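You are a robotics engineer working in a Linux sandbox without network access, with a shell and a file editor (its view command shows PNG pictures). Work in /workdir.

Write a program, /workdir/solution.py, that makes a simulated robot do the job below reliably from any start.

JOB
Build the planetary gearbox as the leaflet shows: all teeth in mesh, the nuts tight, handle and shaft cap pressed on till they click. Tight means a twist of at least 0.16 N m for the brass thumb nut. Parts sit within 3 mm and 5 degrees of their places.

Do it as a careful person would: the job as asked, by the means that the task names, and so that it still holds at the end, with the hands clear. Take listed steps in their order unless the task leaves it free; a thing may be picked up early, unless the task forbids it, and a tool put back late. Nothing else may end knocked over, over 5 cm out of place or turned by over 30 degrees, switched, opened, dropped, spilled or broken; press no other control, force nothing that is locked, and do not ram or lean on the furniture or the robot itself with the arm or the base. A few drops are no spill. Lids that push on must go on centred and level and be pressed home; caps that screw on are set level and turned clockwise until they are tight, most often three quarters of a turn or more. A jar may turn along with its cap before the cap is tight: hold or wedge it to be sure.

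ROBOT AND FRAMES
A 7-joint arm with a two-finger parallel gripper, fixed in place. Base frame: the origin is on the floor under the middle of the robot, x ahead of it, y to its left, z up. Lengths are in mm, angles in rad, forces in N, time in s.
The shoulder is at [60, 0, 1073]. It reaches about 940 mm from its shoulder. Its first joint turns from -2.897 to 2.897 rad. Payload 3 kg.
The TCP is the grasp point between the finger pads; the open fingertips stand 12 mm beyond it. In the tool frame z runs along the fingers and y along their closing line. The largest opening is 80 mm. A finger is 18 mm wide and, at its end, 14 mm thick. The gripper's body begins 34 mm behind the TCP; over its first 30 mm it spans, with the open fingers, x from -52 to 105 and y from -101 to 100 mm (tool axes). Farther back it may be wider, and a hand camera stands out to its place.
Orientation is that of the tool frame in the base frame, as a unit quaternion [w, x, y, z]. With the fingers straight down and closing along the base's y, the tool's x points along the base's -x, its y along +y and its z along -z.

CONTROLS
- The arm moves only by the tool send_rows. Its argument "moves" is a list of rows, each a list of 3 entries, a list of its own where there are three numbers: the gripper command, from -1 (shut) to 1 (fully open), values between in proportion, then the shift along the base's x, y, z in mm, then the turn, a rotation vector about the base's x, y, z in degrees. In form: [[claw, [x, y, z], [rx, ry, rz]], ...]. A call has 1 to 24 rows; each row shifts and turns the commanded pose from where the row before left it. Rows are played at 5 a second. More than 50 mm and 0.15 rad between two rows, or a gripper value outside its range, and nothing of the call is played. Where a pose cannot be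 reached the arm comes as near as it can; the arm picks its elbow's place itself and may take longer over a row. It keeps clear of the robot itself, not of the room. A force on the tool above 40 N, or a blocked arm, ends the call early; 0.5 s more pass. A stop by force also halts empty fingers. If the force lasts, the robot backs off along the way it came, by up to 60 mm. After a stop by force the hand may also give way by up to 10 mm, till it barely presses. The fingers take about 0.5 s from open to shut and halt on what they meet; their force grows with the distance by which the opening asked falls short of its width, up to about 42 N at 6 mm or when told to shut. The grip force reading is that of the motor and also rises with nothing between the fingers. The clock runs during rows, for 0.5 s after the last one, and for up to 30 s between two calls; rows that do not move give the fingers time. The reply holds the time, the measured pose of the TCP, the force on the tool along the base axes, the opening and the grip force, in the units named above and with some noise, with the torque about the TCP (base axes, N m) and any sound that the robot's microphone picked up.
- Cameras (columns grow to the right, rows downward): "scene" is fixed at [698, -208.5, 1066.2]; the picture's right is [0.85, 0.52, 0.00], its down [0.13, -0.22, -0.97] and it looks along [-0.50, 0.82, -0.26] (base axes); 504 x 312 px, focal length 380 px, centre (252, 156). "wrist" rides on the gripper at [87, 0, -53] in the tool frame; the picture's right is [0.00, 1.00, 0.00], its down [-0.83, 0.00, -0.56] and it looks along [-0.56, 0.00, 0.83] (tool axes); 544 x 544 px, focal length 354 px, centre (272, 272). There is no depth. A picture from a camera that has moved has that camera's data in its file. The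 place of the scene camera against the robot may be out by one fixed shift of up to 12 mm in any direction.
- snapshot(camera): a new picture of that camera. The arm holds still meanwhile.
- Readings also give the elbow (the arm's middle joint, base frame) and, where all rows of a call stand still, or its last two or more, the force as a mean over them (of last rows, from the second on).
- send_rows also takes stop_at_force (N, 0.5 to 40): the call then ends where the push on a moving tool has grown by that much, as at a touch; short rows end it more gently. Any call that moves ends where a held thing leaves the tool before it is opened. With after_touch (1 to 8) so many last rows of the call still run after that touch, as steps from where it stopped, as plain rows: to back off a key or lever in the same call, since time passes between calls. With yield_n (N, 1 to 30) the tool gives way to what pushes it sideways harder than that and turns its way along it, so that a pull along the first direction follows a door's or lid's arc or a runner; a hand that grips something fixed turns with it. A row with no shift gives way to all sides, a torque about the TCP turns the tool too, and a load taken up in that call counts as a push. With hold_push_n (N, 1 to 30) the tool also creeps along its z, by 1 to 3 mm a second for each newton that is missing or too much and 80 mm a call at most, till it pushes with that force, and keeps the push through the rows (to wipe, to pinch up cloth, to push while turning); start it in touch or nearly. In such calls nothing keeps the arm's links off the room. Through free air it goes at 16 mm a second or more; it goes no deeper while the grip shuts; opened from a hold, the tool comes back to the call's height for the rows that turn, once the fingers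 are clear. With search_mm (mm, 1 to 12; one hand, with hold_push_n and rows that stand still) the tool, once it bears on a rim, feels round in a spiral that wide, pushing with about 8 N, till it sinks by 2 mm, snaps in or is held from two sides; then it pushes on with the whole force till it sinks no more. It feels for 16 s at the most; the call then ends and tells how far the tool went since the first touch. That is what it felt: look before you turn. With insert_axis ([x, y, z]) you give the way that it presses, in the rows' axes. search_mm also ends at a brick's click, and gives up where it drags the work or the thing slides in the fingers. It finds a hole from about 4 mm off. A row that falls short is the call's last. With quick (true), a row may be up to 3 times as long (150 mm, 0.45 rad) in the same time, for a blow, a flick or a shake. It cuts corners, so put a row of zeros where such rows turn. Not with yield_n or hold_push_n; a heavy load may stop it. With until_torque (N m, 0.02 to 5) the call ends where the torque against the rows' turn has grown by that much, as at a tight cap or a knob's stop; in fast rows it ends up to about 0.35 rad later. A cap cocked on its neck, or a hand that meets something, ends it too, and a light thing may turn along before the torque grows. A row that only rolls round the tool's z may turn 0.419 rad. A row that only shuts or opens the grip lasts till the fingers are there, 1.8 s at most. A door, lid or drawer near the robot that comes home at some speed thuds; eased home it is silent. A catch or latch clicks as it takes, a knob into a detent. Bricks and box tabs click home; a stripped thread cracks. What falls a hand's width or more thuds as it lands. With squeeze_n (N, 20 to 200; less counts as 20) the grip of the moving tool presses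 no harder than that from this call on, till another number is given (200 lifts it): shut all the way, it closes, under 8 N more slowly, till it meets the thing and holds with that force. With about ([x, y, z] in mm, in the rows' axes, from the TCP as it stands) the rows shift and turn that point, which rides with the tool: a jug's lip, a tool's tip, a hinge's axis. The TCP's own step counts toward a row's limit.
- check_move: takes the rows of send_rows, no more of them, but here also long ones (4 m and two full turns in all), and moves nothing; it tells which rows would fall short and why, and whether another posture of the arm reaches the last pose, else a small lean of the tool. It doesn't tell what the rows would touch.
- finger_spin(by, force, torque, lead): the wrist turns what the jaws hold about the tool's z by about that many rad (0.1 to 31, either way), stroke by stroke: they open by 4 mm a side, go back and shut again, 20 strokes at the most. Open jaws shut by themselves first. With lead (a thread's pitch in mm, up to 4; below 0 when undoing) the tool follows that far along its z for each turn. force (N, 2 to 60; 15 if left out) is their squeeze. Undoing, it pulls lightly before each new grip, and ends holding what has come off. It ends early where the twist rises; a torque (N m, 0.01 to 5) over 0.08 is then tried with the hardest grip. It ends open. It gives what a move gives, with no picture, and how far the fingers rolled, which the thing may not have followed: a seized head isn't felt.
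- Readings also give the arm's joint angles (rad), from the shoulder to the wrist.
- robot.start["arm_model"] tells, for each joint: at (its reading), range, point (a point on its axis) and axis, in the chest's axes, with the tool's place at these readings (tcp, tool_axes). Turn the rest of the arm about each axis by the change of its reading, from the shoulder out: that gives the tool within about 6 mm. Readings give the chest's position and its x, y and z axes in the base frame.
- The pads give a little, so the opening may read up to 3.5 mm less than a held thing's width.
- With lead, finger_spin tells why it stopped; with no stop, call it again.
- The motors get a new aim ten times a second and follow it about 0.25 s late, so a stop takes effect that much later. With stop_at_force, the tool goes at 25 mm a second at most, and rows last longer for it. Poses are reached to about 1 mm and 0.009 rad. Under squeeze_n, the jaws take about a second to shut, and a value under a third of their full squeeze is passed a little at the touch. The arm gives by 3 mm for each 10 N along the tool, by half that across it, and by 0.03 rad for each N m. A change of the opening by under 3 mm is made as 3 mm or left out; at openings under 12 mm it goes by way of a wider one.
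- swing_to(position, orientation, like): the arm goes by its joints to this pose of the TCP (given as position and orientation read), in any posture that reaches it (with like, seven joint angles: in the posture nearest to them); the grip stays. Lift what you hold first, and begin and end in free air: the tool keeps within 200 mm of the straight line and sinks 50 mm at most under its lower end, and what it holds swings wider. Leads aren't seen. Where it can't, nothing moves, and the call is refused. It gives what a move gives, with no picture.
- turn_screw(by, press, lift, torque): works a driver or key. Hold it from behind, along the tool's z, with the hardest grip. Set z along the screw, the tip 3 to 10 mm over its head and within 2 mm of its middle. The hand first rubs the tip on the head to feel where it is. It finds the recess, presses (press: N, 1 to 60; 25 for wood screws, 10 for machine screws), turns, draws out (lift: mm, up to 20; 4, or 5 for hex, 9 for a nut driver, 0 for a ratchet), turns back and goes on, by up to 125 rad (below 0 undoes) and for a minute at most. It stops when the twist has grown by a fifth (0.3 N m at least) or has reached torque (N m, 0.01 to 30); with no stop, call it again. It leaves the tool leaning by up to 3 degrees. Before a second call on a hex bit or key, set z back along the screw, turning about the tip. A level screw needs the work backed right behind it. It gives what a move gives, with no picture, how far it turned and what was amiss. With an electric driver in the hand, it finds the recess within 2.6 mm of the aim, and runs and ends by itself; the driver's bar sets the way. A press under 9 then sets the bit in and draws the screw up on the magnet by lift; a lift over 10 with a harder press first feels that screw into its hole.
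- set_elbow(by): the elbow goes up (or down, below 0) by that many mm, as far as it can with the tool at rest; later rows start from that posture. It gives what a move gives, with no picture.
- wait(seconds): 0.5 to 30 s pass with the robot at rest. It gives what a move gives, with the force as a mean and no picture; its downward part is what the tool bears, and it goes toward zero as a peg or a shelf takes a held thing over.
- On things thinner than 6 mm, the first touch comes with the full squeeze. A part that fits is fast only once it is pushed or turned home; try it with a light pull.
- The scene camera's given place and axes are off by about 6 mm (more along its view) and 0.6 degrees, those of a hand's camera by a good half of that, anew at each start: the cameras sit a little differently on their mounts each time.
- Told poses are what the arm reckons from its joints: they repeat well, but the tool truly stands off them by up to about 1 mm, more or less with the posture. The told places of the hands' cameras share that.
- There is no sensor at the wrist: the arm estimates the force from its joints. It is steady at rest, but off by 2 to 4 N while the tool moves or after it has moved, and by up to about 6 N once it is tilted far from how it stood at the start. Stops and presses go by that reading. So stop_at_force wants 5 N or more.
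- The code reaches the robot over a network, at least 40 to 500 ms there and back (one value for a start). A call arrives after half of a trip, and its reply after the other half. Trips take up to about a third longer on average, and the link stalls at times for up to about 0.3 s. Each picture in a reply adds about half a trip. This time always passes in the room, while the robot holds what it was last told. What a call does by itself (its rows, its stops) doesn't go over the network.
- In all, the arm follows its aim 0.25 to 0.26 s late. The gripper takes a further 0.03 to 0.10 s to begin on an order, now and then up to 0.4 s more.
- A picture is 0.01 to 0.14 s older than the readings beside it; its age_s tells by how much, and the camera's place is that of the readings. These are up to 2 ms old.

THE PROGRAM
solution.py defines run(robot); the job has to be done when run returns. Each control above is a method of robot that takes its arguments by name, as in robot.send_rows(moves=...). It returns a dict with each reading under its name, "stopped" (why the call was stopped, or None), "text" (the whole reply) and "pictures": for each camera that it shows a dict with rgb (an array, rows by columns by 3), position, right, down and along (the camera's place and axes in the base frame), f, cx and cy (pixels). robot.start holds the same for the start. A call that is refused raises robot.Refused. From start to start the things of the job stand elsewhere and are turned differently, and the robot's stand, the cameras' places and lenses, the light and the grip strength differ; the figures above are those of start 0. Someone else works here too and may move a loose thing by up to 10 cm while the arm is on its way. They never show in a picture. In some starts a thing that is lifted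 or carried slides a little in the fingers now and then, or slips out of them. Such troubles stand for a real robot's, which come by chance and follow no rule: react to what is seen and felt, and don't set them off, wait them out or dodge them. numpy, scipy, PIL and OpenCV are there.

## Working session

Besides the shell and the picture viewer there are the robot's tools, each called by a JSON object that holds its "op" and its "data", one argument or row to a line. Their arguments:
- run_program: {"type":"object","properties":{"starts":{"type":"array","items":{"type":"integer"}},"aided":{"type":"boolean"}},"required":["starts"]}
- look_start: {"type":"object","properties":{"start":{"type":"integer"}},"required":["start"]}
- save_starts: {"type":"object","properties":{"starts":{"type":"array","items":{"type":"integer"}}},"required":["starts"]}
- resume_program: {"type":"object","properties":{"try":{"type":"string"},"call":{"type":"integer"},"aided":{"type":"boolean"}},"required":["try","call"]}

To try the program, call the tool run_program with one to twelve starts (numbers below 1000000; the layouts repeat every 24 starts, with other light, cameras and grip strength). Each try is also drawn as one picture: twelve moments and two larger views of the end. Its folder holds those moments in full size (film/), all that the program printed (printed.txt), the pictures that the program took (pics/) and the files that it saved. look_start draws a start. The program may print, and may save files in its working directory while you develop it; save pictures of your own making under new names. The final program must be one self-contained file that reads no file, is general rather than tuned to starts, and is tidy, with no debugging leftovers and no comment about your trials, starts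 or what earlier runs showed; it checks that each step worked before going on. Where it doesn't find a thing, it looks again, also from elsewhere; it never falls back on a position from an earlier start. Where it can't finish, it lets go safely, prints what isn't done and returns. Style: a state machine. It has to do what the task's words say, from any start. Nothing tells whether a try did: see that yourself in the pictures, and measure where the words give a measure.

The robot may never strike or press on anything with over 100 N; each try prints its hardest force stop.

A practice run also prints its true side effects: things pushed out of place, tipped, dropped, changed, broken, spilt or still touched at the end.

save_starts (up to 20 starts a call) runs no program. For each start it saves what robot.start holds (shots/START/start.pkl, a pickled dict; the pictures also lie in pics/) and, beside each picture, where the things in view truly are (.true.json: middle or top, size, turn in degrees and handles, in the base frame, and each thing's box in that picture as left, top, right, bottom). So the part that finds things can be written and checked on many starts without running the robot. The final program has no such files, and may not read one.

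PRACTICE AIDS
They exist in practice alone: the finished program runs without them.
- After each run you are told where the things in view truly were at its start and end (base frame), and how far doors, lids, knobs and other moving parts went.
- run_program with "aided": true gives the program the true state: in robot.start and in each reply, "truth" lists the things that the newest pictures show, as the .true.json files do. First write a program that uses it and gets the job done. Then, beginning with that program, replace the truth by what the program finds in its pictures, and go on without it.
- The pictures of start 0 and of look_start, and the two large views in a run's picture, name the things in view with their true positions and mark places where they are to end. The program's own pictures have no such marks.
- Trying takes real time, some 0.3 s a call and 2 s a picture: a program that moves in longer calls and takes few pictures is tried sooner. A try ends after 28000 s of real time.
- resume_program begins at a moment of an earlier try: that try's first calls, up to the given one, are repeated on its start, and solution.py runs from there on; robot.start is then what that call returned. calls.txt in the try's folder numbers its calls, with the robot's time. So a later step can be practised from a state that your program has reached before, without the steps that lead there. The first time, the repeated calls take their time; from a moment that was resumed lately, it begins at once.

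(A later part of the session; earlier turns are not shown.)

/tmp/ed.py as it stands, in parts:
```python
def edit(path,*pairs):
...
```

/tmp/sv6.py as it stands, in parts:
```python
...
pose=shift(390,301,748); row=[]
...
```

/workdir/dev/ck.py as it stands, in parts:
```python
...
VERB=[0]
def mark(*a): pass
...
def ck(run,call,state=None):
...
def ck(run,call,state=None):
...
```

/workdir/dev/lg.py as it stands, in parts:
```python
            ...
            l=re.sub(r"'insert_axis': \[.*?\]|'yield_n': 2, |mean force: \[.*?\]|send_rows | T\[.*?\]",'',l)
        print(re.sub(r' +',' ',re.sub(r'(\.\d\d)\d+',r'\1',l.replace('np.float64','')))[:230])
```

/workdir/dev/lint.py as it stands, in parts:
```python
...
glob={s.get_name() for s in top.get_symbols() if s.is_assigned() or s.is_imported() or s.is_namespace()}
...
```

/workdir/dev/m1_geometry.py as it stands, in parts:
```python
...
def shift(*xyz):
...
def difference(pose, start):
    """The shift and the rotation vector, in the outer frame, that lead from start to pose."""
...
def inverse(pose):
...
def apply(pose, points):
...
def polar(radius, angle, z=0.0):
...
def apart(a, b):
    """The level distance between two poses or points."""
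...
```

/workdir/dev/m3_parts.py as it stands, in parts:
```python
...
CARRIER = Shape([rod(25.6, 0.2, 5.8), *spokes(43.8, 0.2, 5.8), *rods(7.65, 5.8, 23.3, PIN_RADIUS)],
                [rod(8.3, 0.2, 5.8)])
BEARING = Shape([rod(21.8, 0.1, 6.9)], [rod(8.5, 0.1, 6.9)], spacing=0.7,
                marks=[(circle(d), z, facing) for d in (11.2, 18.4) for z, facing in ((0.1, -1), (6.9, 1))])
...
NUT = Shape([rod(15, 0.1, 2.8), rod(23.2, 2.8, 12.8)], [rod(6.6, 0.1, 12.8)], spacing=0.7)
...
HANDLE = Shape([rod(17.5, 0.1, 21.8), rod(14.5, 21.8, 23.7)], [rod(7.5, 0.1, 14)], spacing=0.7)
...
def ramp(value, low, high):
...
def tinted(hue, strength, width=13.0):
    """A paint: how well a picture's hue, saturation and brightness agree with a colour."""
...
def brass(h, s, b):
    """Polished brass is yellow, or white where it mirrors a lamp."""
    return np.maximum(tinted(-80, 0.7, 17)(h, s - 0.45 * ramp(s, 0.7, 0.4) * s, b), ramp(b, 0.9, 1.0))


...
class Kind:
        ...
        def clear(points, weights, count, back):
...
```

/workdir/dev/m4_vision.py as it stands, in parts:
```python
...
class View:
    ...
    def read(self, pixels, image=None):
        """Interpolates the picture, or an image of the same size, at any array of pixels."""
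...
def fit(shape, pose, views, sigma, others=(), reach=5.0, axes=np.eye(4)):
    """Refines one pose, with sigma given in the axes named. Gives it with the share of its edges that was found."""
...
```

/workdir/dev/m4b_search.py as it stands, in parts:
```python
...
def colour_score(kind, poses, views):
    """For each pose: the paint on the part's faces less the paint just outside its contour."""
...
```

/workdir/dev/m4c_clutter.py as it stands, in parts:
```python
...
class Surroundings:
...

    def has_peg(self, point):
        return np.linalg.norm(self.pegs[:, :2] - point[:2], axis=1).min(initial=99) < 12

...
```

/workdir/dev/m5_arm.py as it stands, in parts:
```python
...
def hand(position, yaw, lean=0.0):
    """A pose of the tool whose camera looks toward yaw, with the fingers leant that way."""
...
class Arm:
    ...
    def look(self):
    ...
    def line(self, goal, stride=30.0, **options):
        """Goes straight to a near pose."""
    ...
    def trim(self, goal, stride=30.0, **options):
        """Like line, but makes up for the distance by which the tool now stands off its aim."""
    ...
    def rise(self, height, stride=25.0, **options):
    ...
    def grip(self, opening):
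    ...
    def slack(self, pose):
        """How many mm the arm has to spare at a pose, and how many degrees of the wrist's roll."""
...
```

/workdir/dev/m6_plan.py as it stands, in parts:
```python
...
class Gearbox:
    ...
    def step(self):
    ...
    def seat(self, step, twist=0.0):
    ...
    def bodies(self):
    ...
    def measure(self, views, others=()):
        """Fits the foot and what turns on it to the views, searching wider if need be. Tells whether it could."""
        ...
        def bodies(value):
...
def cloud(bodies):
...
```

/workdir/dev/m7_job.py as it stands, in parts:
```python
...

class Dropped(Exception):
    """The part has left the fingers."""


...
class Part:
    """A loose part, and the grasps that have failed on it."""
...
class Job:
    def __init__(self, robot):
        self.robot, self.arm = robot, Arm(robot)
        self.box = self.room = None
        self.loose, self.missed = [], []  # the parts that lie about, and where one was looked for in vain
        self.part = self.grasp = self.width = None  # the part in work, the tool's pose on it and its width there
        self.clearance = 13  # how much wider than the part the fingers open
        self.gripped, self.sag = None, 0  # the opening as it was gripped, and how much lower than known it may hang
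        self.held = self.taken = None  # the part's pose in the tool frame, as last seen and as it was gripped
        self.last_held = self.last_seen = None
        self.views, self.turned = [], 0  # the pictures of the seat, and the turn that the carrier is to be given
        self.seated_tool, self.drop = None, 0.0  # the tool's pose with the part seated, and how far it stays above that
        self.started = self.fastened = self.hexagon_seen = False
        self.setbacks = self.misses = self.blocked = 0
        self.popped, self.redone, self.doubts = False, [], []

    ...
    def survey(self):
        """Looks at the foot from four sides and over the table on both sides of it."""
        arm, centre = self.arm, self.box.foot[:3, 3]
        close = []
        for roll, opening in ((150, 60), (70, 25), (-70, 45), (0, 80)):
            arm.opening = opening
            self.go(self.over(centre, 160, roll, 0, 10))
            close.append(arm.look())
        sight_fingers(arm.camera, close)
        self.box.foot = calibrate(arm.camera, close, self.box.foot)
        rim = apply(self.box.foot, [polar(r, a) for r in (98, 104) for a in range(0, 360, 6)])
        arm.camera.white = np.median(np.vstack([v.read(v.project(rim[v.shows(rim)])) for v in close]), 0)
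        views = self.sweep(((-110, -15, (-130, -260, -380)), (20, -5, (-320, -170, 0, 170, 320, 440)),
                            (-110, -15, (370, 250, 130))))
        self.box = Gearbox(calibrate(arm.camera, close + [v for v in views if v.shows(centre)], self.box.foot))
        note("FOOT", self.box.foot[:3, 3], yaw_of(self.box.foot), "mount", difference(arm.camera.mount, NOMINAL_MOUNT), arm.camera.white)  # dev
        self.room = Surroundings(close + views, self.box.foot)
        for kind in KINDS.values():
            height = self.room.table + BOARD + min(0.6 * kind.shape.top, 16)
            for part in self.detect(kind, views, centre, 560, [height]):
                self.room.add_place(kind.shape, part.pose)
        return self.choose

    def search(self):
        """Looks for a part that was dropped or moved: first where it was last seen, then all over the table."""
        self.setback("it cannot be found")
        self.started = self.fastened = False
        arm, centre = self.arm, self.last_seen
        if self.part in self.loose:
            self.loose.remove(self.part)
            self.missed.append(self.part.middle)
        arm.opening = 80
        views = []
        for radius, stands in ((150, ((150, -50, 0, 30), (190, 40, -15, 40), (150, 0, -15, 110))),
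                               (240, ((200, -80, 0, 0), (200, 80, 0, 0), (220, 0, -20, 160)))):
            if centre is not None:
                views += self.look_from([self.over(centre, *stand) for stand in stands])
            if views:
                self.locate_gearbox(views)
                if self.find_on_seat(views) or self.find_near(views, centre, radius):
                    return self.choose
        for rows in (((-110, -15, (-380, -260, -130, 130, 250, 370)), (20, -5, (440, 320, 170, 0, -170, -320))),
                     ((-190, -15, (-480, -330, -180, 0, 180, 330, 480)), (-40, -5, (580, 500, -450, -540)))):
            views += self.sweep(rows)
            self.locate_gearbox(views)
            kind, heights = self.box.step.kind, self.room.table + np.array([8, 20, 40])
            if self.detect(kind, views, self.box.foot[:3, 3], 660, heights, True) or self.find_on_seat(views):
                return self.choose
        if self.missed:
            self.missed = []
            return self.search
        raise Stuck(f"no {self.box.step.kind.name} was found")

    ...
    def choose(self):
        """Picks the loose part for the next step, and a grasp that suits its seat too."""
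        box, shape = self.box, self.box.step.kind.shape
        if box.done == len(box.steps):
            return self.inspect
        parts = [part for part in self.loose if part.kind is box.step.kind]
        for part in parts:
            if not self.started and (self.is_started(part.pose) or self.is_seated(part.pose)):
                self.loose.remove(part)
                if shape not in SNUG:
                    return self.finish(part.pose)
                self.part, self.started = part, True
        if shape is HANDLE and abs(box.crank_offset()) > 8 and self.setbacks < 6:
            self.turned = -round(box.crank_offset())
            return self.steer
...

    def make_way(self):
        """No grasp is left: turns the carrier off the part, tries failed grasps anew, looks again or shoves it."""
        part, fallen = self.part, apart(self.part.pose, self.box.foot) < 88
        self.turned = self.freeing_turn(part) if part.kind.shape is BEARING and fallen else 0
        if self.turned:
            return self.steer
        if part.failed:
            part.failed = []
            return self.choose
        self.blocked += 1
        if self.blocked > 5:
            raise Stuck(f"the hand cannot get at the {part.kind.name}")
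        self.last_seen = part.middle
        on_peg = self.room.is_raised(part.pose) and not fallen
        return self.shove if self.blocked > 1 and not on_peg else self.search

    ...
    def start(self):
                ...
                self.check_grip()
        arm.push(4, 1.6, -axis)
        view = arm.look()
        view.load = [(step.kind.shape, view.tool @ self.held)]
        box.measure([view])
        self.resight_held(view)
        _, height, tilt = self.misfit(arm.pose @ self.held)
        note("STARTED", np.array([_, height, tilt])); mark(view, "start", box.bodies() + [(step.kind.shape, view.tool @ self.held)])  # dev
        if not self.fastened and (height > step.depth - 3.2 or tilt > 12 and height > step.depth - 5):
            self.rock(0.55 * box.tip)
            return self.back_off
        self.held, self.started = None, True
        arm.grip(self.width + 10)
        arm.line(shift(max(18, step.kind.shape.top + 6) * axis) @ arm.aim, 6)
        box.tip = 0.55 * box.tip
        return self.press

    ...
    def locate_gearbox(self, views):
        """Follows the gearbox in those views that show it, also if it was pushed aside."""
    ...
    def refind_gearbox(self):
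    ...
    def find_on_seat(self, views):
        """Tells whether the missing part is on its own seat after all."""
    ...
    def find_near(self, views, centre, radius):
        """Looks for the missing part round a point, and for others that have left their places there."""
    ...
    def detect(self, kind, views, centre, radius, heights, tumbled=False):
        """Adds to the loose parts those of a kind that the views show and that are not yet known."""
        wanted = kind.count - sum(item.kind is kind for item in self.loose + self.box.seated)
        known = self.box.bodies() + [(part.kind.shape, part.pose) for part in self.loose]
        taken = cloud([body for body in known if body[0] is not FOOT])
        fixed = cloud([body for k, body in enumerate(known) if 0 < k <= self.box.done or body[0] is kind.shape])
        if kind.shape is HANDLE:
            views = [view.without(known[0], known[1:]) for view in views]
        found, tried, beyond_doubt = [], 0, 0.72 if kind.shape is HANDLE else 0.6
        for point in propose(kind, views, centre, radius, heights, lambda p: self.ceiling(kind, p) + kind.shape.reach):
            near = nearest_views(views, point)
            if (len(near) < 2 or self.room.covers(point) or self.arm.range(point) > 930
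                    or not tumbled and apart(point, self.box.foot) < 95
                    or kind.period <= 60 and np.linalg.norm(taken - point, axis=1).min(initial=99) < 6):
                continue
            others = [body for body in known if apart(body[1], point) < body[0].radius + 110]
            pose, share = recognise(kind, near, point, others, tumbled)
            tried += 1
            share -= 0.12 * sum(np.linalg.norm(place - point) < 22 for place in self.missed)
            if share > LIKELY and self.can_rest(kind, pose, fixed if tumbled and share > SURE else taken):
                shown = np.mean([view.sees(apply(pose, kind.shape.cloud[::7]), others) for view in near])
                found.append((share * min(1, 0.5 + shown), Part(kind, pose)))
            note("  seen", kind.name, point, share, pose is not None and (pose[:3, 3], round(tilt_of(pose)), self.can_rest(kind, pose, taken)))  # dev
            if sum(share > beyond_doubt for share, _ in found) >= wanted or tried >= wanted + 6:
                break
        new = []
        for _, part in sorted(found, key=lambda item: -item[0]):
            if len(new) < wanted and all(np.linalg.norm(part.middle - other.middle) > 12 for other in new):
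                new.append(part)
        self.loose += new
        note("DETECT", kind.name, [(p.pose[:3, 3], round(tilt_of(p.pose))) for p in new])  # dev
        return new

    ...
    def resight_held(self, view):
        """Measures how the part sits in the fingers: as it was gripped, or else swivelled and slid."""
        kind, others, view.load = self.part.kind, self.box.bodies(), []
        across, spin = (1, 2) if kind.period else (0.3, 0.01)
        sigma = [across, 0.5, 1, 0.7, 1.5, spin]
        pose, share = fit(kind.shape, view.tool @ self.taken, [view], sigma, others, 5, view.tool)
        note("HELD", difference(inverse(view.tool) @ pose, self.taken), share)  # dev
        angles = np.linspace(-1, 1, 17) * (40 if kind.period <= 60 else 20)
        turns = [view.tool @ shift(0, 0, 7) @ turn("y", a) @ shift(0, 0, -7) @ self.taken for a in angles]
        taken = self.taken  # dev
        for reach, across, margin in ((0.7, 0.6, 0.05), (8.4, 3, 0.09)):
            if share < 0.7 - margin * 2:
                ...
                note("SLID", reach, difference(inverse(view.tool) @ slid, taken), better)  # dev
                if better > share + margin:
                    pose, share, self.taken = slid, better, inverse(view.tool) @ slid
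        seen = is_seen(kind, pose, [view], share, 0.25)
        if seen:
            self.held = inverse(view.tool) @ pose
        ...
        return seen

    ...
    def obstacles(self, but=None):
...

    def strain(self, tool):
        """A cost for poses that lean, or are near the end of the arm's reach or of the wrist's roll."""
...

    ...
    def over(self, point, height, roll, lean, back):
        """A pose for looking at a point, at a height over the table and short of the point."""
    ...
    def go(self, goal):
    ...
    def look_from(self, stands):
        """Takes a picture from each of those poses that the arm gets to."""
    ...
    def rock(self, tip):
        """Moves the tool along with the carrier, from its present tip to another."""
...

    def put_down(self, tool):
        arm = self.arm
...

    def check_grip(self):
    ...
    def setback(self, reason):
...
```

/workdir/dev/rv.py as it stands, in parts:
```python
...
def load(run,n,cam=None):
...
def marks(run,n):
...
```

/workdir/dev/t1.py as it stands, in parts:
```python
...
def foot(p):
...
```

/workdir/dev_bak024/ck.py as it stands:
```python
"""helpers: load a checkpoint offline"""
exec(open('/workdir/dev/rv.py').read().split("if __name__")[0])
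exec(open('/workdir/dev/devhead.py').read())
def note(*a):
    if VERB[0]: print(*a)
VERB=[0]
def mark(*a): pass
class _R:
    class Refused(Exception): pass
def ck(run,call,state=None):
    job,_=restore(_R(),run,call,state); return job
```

View /workdir/pics/b.png

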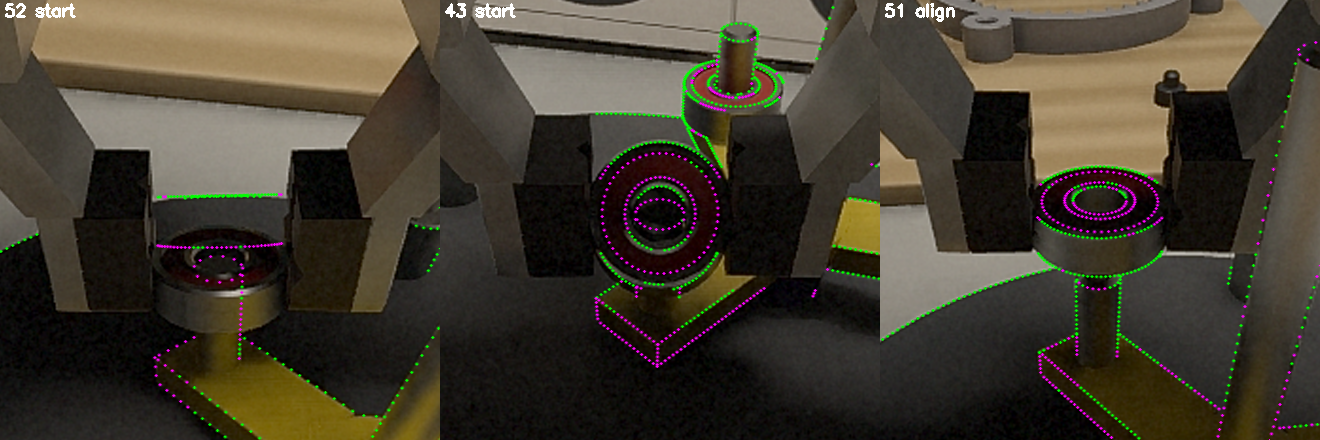

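View /workdir/pics/a.png

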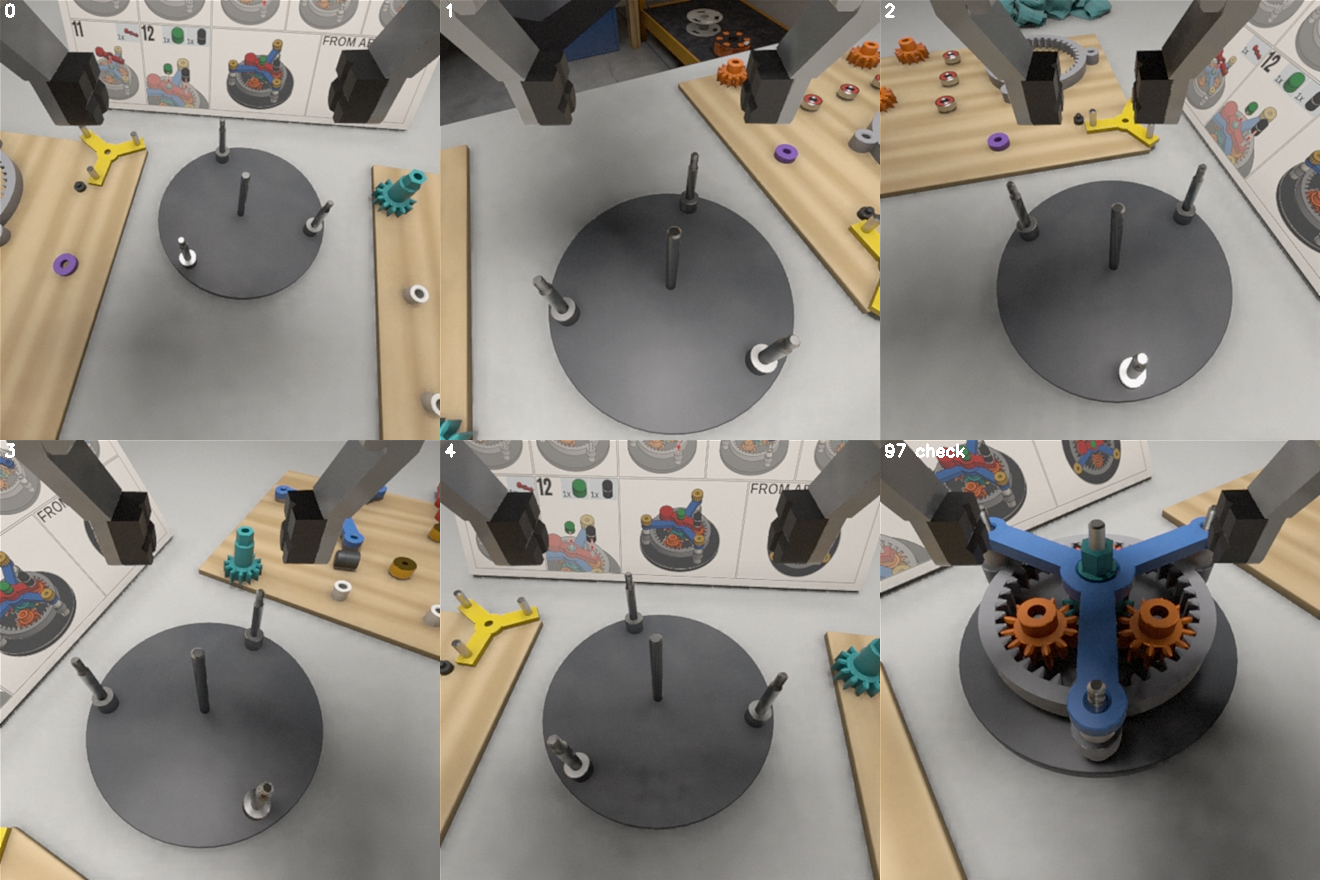

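```bash
cd /workdir && cat > /tmp/e4.py <<'EOF'
exec(open('/workdir/dev/ed.py').read())
edit('m3_parts.py',
('''    """Polished brass is yellow, or white where it mirrors a lamp."""
    return np.maximum(tinted(-80, 0.7, 17)(h, s - 0.45 * ramp(s, 0.7, 0.4) * s, b), ramp(b, 0.9, 1.0))''',
'''    """Polished brass is deep yellow, pale yellow where it glares, or white where it mirrors a lamp."""
    deep = tinted(-80, 0.7, 17)(h, s - 0.45 * ramp(s, 0.7, 0.4) * s, b)
    pale = tinted(-97, 0.1, 15)(h, s, b) * ramp(b, 0.25, 0.45)
    return np.maximum(np.maximum(deep, pale), ramp(b, 0.9, 1.0))'''))
edit('m4c_clutter.py',
('''    def has_peg(self, point):''','''    def is_by_a_board(self, point):
        return np.linalg.norm(self.boards[:, :2] - point[:2], axis=1).min(initial=99) < 60

    def has_peg(self, point):'''))
edit('m7_job.py',
('''        self.loose, self.missed = [], []  # the parts that lie about, and where one was looked for in vain
''','''        self.loose, self.missed = [], []  # the parts that lie about, and where one was looked for in vain
        self.hints = []  # the places that had a part's paint but not its edges
'''),
('''            for part in self.detect(kind, views, centre, 560, [height]):''','''            for part in self.detect(kind, close + views, centre, 560, [height]):'''),
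(('''        views = []
        for radius, stands in ((150,''','''        for rows in (((-110, -15, (-380'''),'''        views = []
        for radius, stands in ((150, NEAR_LOOKS), (240, WIDE_LOOKS)):
            if centre is not None:
                views += self.look_from([self.over(centre, *stand) for stand in stands])
            if views:
                self.locate_gearbox(views)
                if self.find_on_seat(views) or self.find_near(views, centre, radius):
                    return self.choose
'''),
('''        if self.missed:
            self.missed = []
            return self.search
''','''        for _, hint in sorted(self.hints, key=lambda item: -item[0])[:4]:
            views = self.look_from([self.over(hint, *stand) for stand in NEAR_LOOKS])
            if views and self.find_near(views, hint, 100):
                return self.choose
        if self.missed:
            self.missed = []
            return self.search
'''),
('''"""Looks for a part that was dropped or moved: first where it was last seen, then all over the table."""''',
 '''"""Looks for a part: where it was last seen, all over the table, then from near by at what might be it."""'''),
('''

class Dropped(Exception):''','''NEAR_LOOKS = (150, -50, 0, 30), (190, 40, -15, 40), (150, 0, -15, 110)  # each: height, roll, lean and distance short
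WIDE_LOOKS = (200, -80, 0, 0), (200, 80, 0, 0), (220, 0, -20, 160)


class Dropped(Exception):'''),
('''        found, tried, beyond_doubt = [], 0, 0.72 if kind.shape is HANDLE else 0.6
''','''        found, tried, beyond_doubt, self.hints = [], 0, 0.72 if kind.shape is HANDLE else 0.6, []
'''),
('''                found.append((share * min(1, 0.5 + shown), Part(kind, pose)))
''','''                found.append((share * min(1, 0.5 + shown), Part(kind, pose)))
            elif self.room.is_by_a_board(point) or apart(point, self.box.foot) < 170:
                self.hints.append((share, point))
'''),
# the foot within reach
('''        parts = [part for part in self.loose if part.kind is box.step.kind]
''','''        if (box.done == 0 or shape is NUT) and self.reach_to_spare() < (5 if box.done == 0 else 1):
            return self.draw_near
        parts = [part for part in self.loose if part.kind is box.step.kind]
'''),
('''    def make_way(self):''','''    def draw_near(self):
        """Draws the foot in by its shaft, just so far that the upright hand can turn the farthest nut."""
        arm, box, lacking = self.arm, self.box, -self.reach_to_spare()
        self.setback("the foot cannot be drawn within reach")
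        bearing, lying = arm.bearing(box.foot[:3, 3]), self.obstacles()[len(cloud(box.bodies())):]
        length = np.clip(40, lacking + 8, lacking + 16)
        pull = max((polar(-length / np.cos(np.radians(aside)), bearing + aside) for aside in (0, 8, -8, 16, -16)),
                   key=lambda way: np.linalg.norm((lying - box.foot[:3, 3] - way)[:, :2], axis=1).min(initial=100))
        arm.opening, height = 24, 90 if box.done else 60
        self.go(hand(apply(box.foot, [0, 0, 125]), bearing))
        self.locate_gearbox([arm.look()])
        if all(arm.trim(hand(apply(box.foot, [0, 0, z]), bearing), 6, stop_at_force=8) for z in (105, height)):
            arm.grip(0)
            before = arm.pose[:3, 3]
            arm.line(shift(pull) @ arm.aim, 3, stop_at_force=30)
            box.foot = shift(*(arm.pose[:3, 3] - before)[:2], 0) @ box.foot
            arm.grip(24)
        arm.rise(135 - height, 10)
        arm.opening = 80
        self.refind_gearbox()
        return self.choose

    def make_way(self):'''),
('''    def strain(self, tool):''','''    def reach_to_spare(self):
        """How many mm the arm has to spare with the hand upright on the farthest nut that is still to be turned."""
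        seats = [self.box.seat(step) for step in self.box.steps[self.box.done:] if step.kind.shape is NUT]
        return min(self.arm.slack(hand(apply(seat, [0, 0, 15]), 0))[0] for seat in seats)

    def strain(self, tool):'''),
# the bearing that is not started
('''        if not self.fastened and (height > step.depth - 3.2 or tilt > 12 and height > step.depth - 5):
            self.rock(0.55 * box.tip)
            return self.back_off
        self.held, self.started = None, True
''','''        if not self.fastened and (height > step.depth - (5 if tilt > 12 else 3.2) or tilt > 20):
            self.rock(0.55 * box.tip)
            if step.kind.shape is not BEARING or self.comes_free():
                return self.back_off
        self.held, self.started = None, True
'''),
('''    def put_down(self, tool):''','''    def comes_free(self):
        """Lifts a bearing a little and tells whether the carrier stays down. If that comes along, lets both down."""
        arm, box, low = self.arm, self.box, self.arm.aim
        on_tool = inverse(arm.pose) @ box.seat(box.carrier)
        arm.rise(14, 3)
        self.check_grip()
        view = arm.look()
        view.load = [(BEARING, view.tool @ self.held)]
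        _, lifted = fit(CARRIER, view.tool @ on_tool, [view], [1, 1, 1, 3, 3, 3], box.bodies()[:1], 6)
        box.measure([view])
        _, down = fit(CARRIER, box.seat(box.carrier), [view], [0.4, 0.4, 0.4, 1, 1, 1], box.bodies()[:1], 3)
        note("FREE", lifted, down); mark(view, "free", box.bodies())  # dev
        if down > lifted:
            return True
        arm.line(low, 3, stop_at_force=8)
        return False

    def put_down(self, tool):'''),
('''                if better > share + margin:
''','''                colours = colour_score(kind, np.array([slid, pose]), [view])
                note("COLOURS", colours)  # dev
                if better + 0.6 * min(colours[0] - colours[1], 0.1) > share + margin:
'''),
)
EOF
python /tmp/e4.py && python dev/build.py final && python dev/lint.py; python /tmp/sv6.py | tail -6
cat > /tmp/hv.py <<'EOF'
"""replay all resight_held calls that tried a slide: how does the colour vote change them?"""
exec(open('/workdir/dev/ck.py').read())
cv2.setNumThreads(1)
out=[]
def note(*a): out.append(a)
runs=sorted(glob.glob('/workdir/runs/025_*')+glob.glob('/workdir/runs/029_*')+glob.glob('/workdir/runs/030_*'))[int(sys.argv[1])::2]
for d in runs:
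    run=d.split('/')[-1]; L=open(d+'/log.txt').read().split('\n')
    S=[(i,l.split()[1],l.split()[2],int(l.split()[-1])) for i,l in enumerate(L) if l.startswith('=====')]
    for k,(i,state,kind,call) in enumerate(S[:-1]):
        seg=L[i:S[k+1][0]]; sh=[float(x.split()[-1]) for x in seg if x.startswith(('HELD','SLID'))]
        if state not in('align','start') or len(sh)<2 or max(sh[1:])<sh[0]+0.02: continue
        try: job=ck(run,call,state)
        except Exception: continue
        n=[int(x.split()[1]) for x in seg if x.startswith('VIEW')][0]; v=load(run,n,job.arm.camera)
        ms=marks(run,n)
        if not ms: continue
        B=[(globals()[a],p) for a,p in ms[-1][3]]; job.box.bodies=lambda B=B: B[:-1]
        out.clear(); job.resight_held(v); e=difference(v.tool@job.held,B[-1][1])
        if np.linalg.norm(e[:3])>0.6 or np.linalg.norm(e[3:])>3:
            print(run,call,state,kind,n,'changed',e.round(1),[(o[0],np.round(o[-1],2)) for o in out],[s[1] for s in S[k+1:k+4]],flush=True)
EOF
export OMP_NUM_THREADS=1; (timeout 500 python /tmp/hv.py 0 > /tmp/h0.txt 2>&1 & timeout 500 python /tmp/hv.py 1 > /tmp/h1.txt 2>&1; wait); cat /tmp/h0.txt /tmp/h1.txt | sed 's/np.float64//g; s/array//g'
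```

```text
2631 lines
unused globals set()
unused methods []
unused attrs []
unknown attrs set()
unused local scan 657 {'score'}
LEFTOVER 1256     def reopen(self, step):
LEFTOVER 2075                 box.reopen(step)
0 0 0.71 [388.96 300.77 748.22] 0.69 [389.29 300.8  747.79] [0.71]
3 28 0.8 [386.94 299.41 748.29] 0.69 [389.75 300.99 747.76] [0.62]
90 90 0.63 [390.14 312.08 753.74] 0.38 [390.29 310.64 756.55] [0.61]
0 0 0.81 [390.39 301.1  743.56] 0.61 [389.91 301.07 746.81] [0.76]
3 28 0.83 [388.33 297.96 747.63] 0.55 [389.69 300.12 747.05] [0.76]
90 90 0.76 [397.3  304.04 756.09] 0.4 [397.63 306.03 756.26] [0.73]
025_start28 755 start handle 137 changed [ 1.4  1.6 -0.9  1.8 -1.2  0. ] [('HELD', (0.35)), ('SLID', (0.41)), ('COLOURS', ([0.76, 0.82])), ('SLID', (0.44)), ('COLOURS', ([0.74, 0.82]))] ['press', 'retreat', 'check']
025_start33 130 start bearing 36 changed [-0.   3.2 -1.6  4.1  0.1  0.6] [('HELD', (0.38)), ('SLID', (0.47)), ('COLOURS', ([0.84, 0.92])), ('SLID', (0.47)), ('COLOURS', ([0.92, 0.92]))] ['press', 'retreat', 'check']
025_start51 146 align bearing 39 changed [-0.   0.5 -0.4 -0.3  0.  -0. ] [('HELD', (0.53)), ('SLID', (0.58)), ('COLOURS', ([0.66, 0.64]))] ['start', 'press', 'retreat']
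029_start80 158 align bearing 46 changed [ 0.4 -0.6  0.4  1.5 -0.1  0. ] [('HELD', (0.49)), ('SLID', (0.56)), ('COLOURS', ([0.79, 0.85])), ('SLID', (0.56)), ('COLOURS', ([0.83, 0.85]))] ['align', 'start', 'press']
030_start126 79 align bearing 27 changed [-4.4  3.2  4.1 28.5 28.9 -1.7] [('HELD', (0.49)), ('SLID', (0.54)), ('COLOURS', ([0.81, 0.82])), ('SLID', (0.64)), ('COLOURS', ([0.11, 0.82]))] ['set_down', 'choose', 'approach']
030_start126 189 align bearing 48 changed [ 1.6  0.4 -1.4  1.1 -3.  -0.1] [('HELD', (0.59)), ('SLID', (0.67)), ('COLOURS', ([0.81, 0.87]))] ['start', 'press', 'retreat']
025_start50 721 align handle 151 changed [ 0.  -0.   0.5 -3.9 -2.6  0.1] [('HELD', (0.59)), ('SLID', (0.64)), ('COLOURS', ([0.74, 0.77]))] ['align', 'start', 'press']
029_start82 690 start handle 142 changed [ 1.2  0.9 -0.5  1.1 -0.9  0. ] [('HELD', (0.36)), ('SLID', (0.41)), ('COLOURS', ([0.73, 0.74])), ('SLID', (0.42)), ('COLOURS', ([0.72, 0.74]))] ['press', 'retreat', 'check']
030_start125 178 align bearing 41 changed [ 1.2 -2.4  1.8 -1.3 -0.9  0. ] [('HELD', (0.51)), ('SLID', (0.54)), ('COLOURS', ([0.44, 0.44])), ('SLID', (0.6)), ('COLOURS', ([0.43, 0.44]))] ['align', 'start', 'press']
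030_start125 221 start bearing 52 changed [ 4.1 -2.8 -7.  18.1 15.6  3.5] [('HELD', (0.33)), ('SLID', (0.35)), ('COLOURS', ([0.4 , 0.49])), ('SLID', (0.5)), ('COLOURS', ([0.19, 0.49]))] ['back_off', 'carry', 'set_down']
```

```bash
cd /workdir && ls && ls dev && wc -l dev/m*.py && cat /tmp/sv.py
```

```text
dev
dev_bak021
dev_bak023
dev_bak024
dev_bak025
dev_bak028
dev_bak030
pics
runs
shots
solution.py
start0
b1.py
b2.py
build.py
cal0.pkl
cases.pkl
cases.py
ck.py
colstat.py
core.py
devhead.py
dt.py
ed.py
ev.py
fit0.pkl
label.py
labels.pkl
lg.py
lib0.py
lint.py
m1_geometry.py
m2_shape.py
m3_parts.py
m4_vision.py
m4b_search.py
m4c_clutter.py
m5_arm.py
m6_plan.py
m7_job.py
mon.sh
mont.py
nd.py
rv.py
shapefit.py
st.py
t1.py
t10.py
t11.py
t12.py
t13.py
t14.py
t15.py
t16.py
t17.py
t18.py
t19.py
t2.py
t3.py
t4.py
t5.py
t6.py
t7.py
t8.py
t9.py
tw.py
x1.py
x10.py
x11.py
x12.py
x2.py
x3.py
x4.py
x5.py
x6.py
x7.py
x8.py
x9.py
   114 dev/m1_geometry.py
   125 dev/m2_shape.py
   186 dev/m3_parts.py
   289 dev/m4_vision.py
   160 dev/m4b_search.py
   109 dev/m4c_clutter.py
   168 dev/m5_arm.py
   289 dev/m6_plan.py
  1222 dev/m7_job.py
     6 dev/mont.py
  2668 total
exec(open('/workdir/dev/ck.py').read())
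import time
cv2.setNumThreads(1)
runs=[d.split('/')[-1] for d in sorted(glob.glob('/workdir/runs/025_*')+glob.glob('/workdir/runs/029_*')+glob.glob('/workdir/runs/027_*'))][int(sys.argv[1])::2]
for run in runs:
    L=open('/workdir/runs/'+run+'/log.txt').read().split('\n')
    S=[(i,l.split()[1],int(l.split()[-1])) for i,l in enumerate(L) if l.startswith('=====')]
    k=next(k for k,s in enumerate(S) if s[1]=='survey')
    vs=[int(l.split()[1]) for l in L[S[k][0]:S[k+1][0]] if l.startswith('VIEW')][4:]
    try: job=ck(run,S[k+1][2],S[k+1][1])
    except Exception as e: print(run,'nock',e); continue
    old=list(job.loose); job.loose=[]
    views=[load(run,n,job.arm.camera) for n in vs]; t=time.time(); centre=job.box.foot[:3,3]
    for kind in KINDS.values():
        for p in job.detect(kind, views, centre, 560, [job.room.table + BOARD + min(0.6 * kind.shape.top, 16)]): job.room.add_place(kind.shape,p.pose)
    lost=[p.kind.name for p in old if not any(q.kind.name==p.kind.name and np.linalg.norm(p.middle-q.middle)<4 for q in job.loose)]
    new=[(p.kind.name,p.middle.round()) for p in job.loose if not any(q.kind.name==p.kind.name and np.linalg.norm(p.middle-q.middle)<4 for q in old)]
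    print(run,len(job.room.pegs),len(old),len(job.loose),'lost',lost,'new',new,'%.0fs'%(time.time()-t),flush=True)
```

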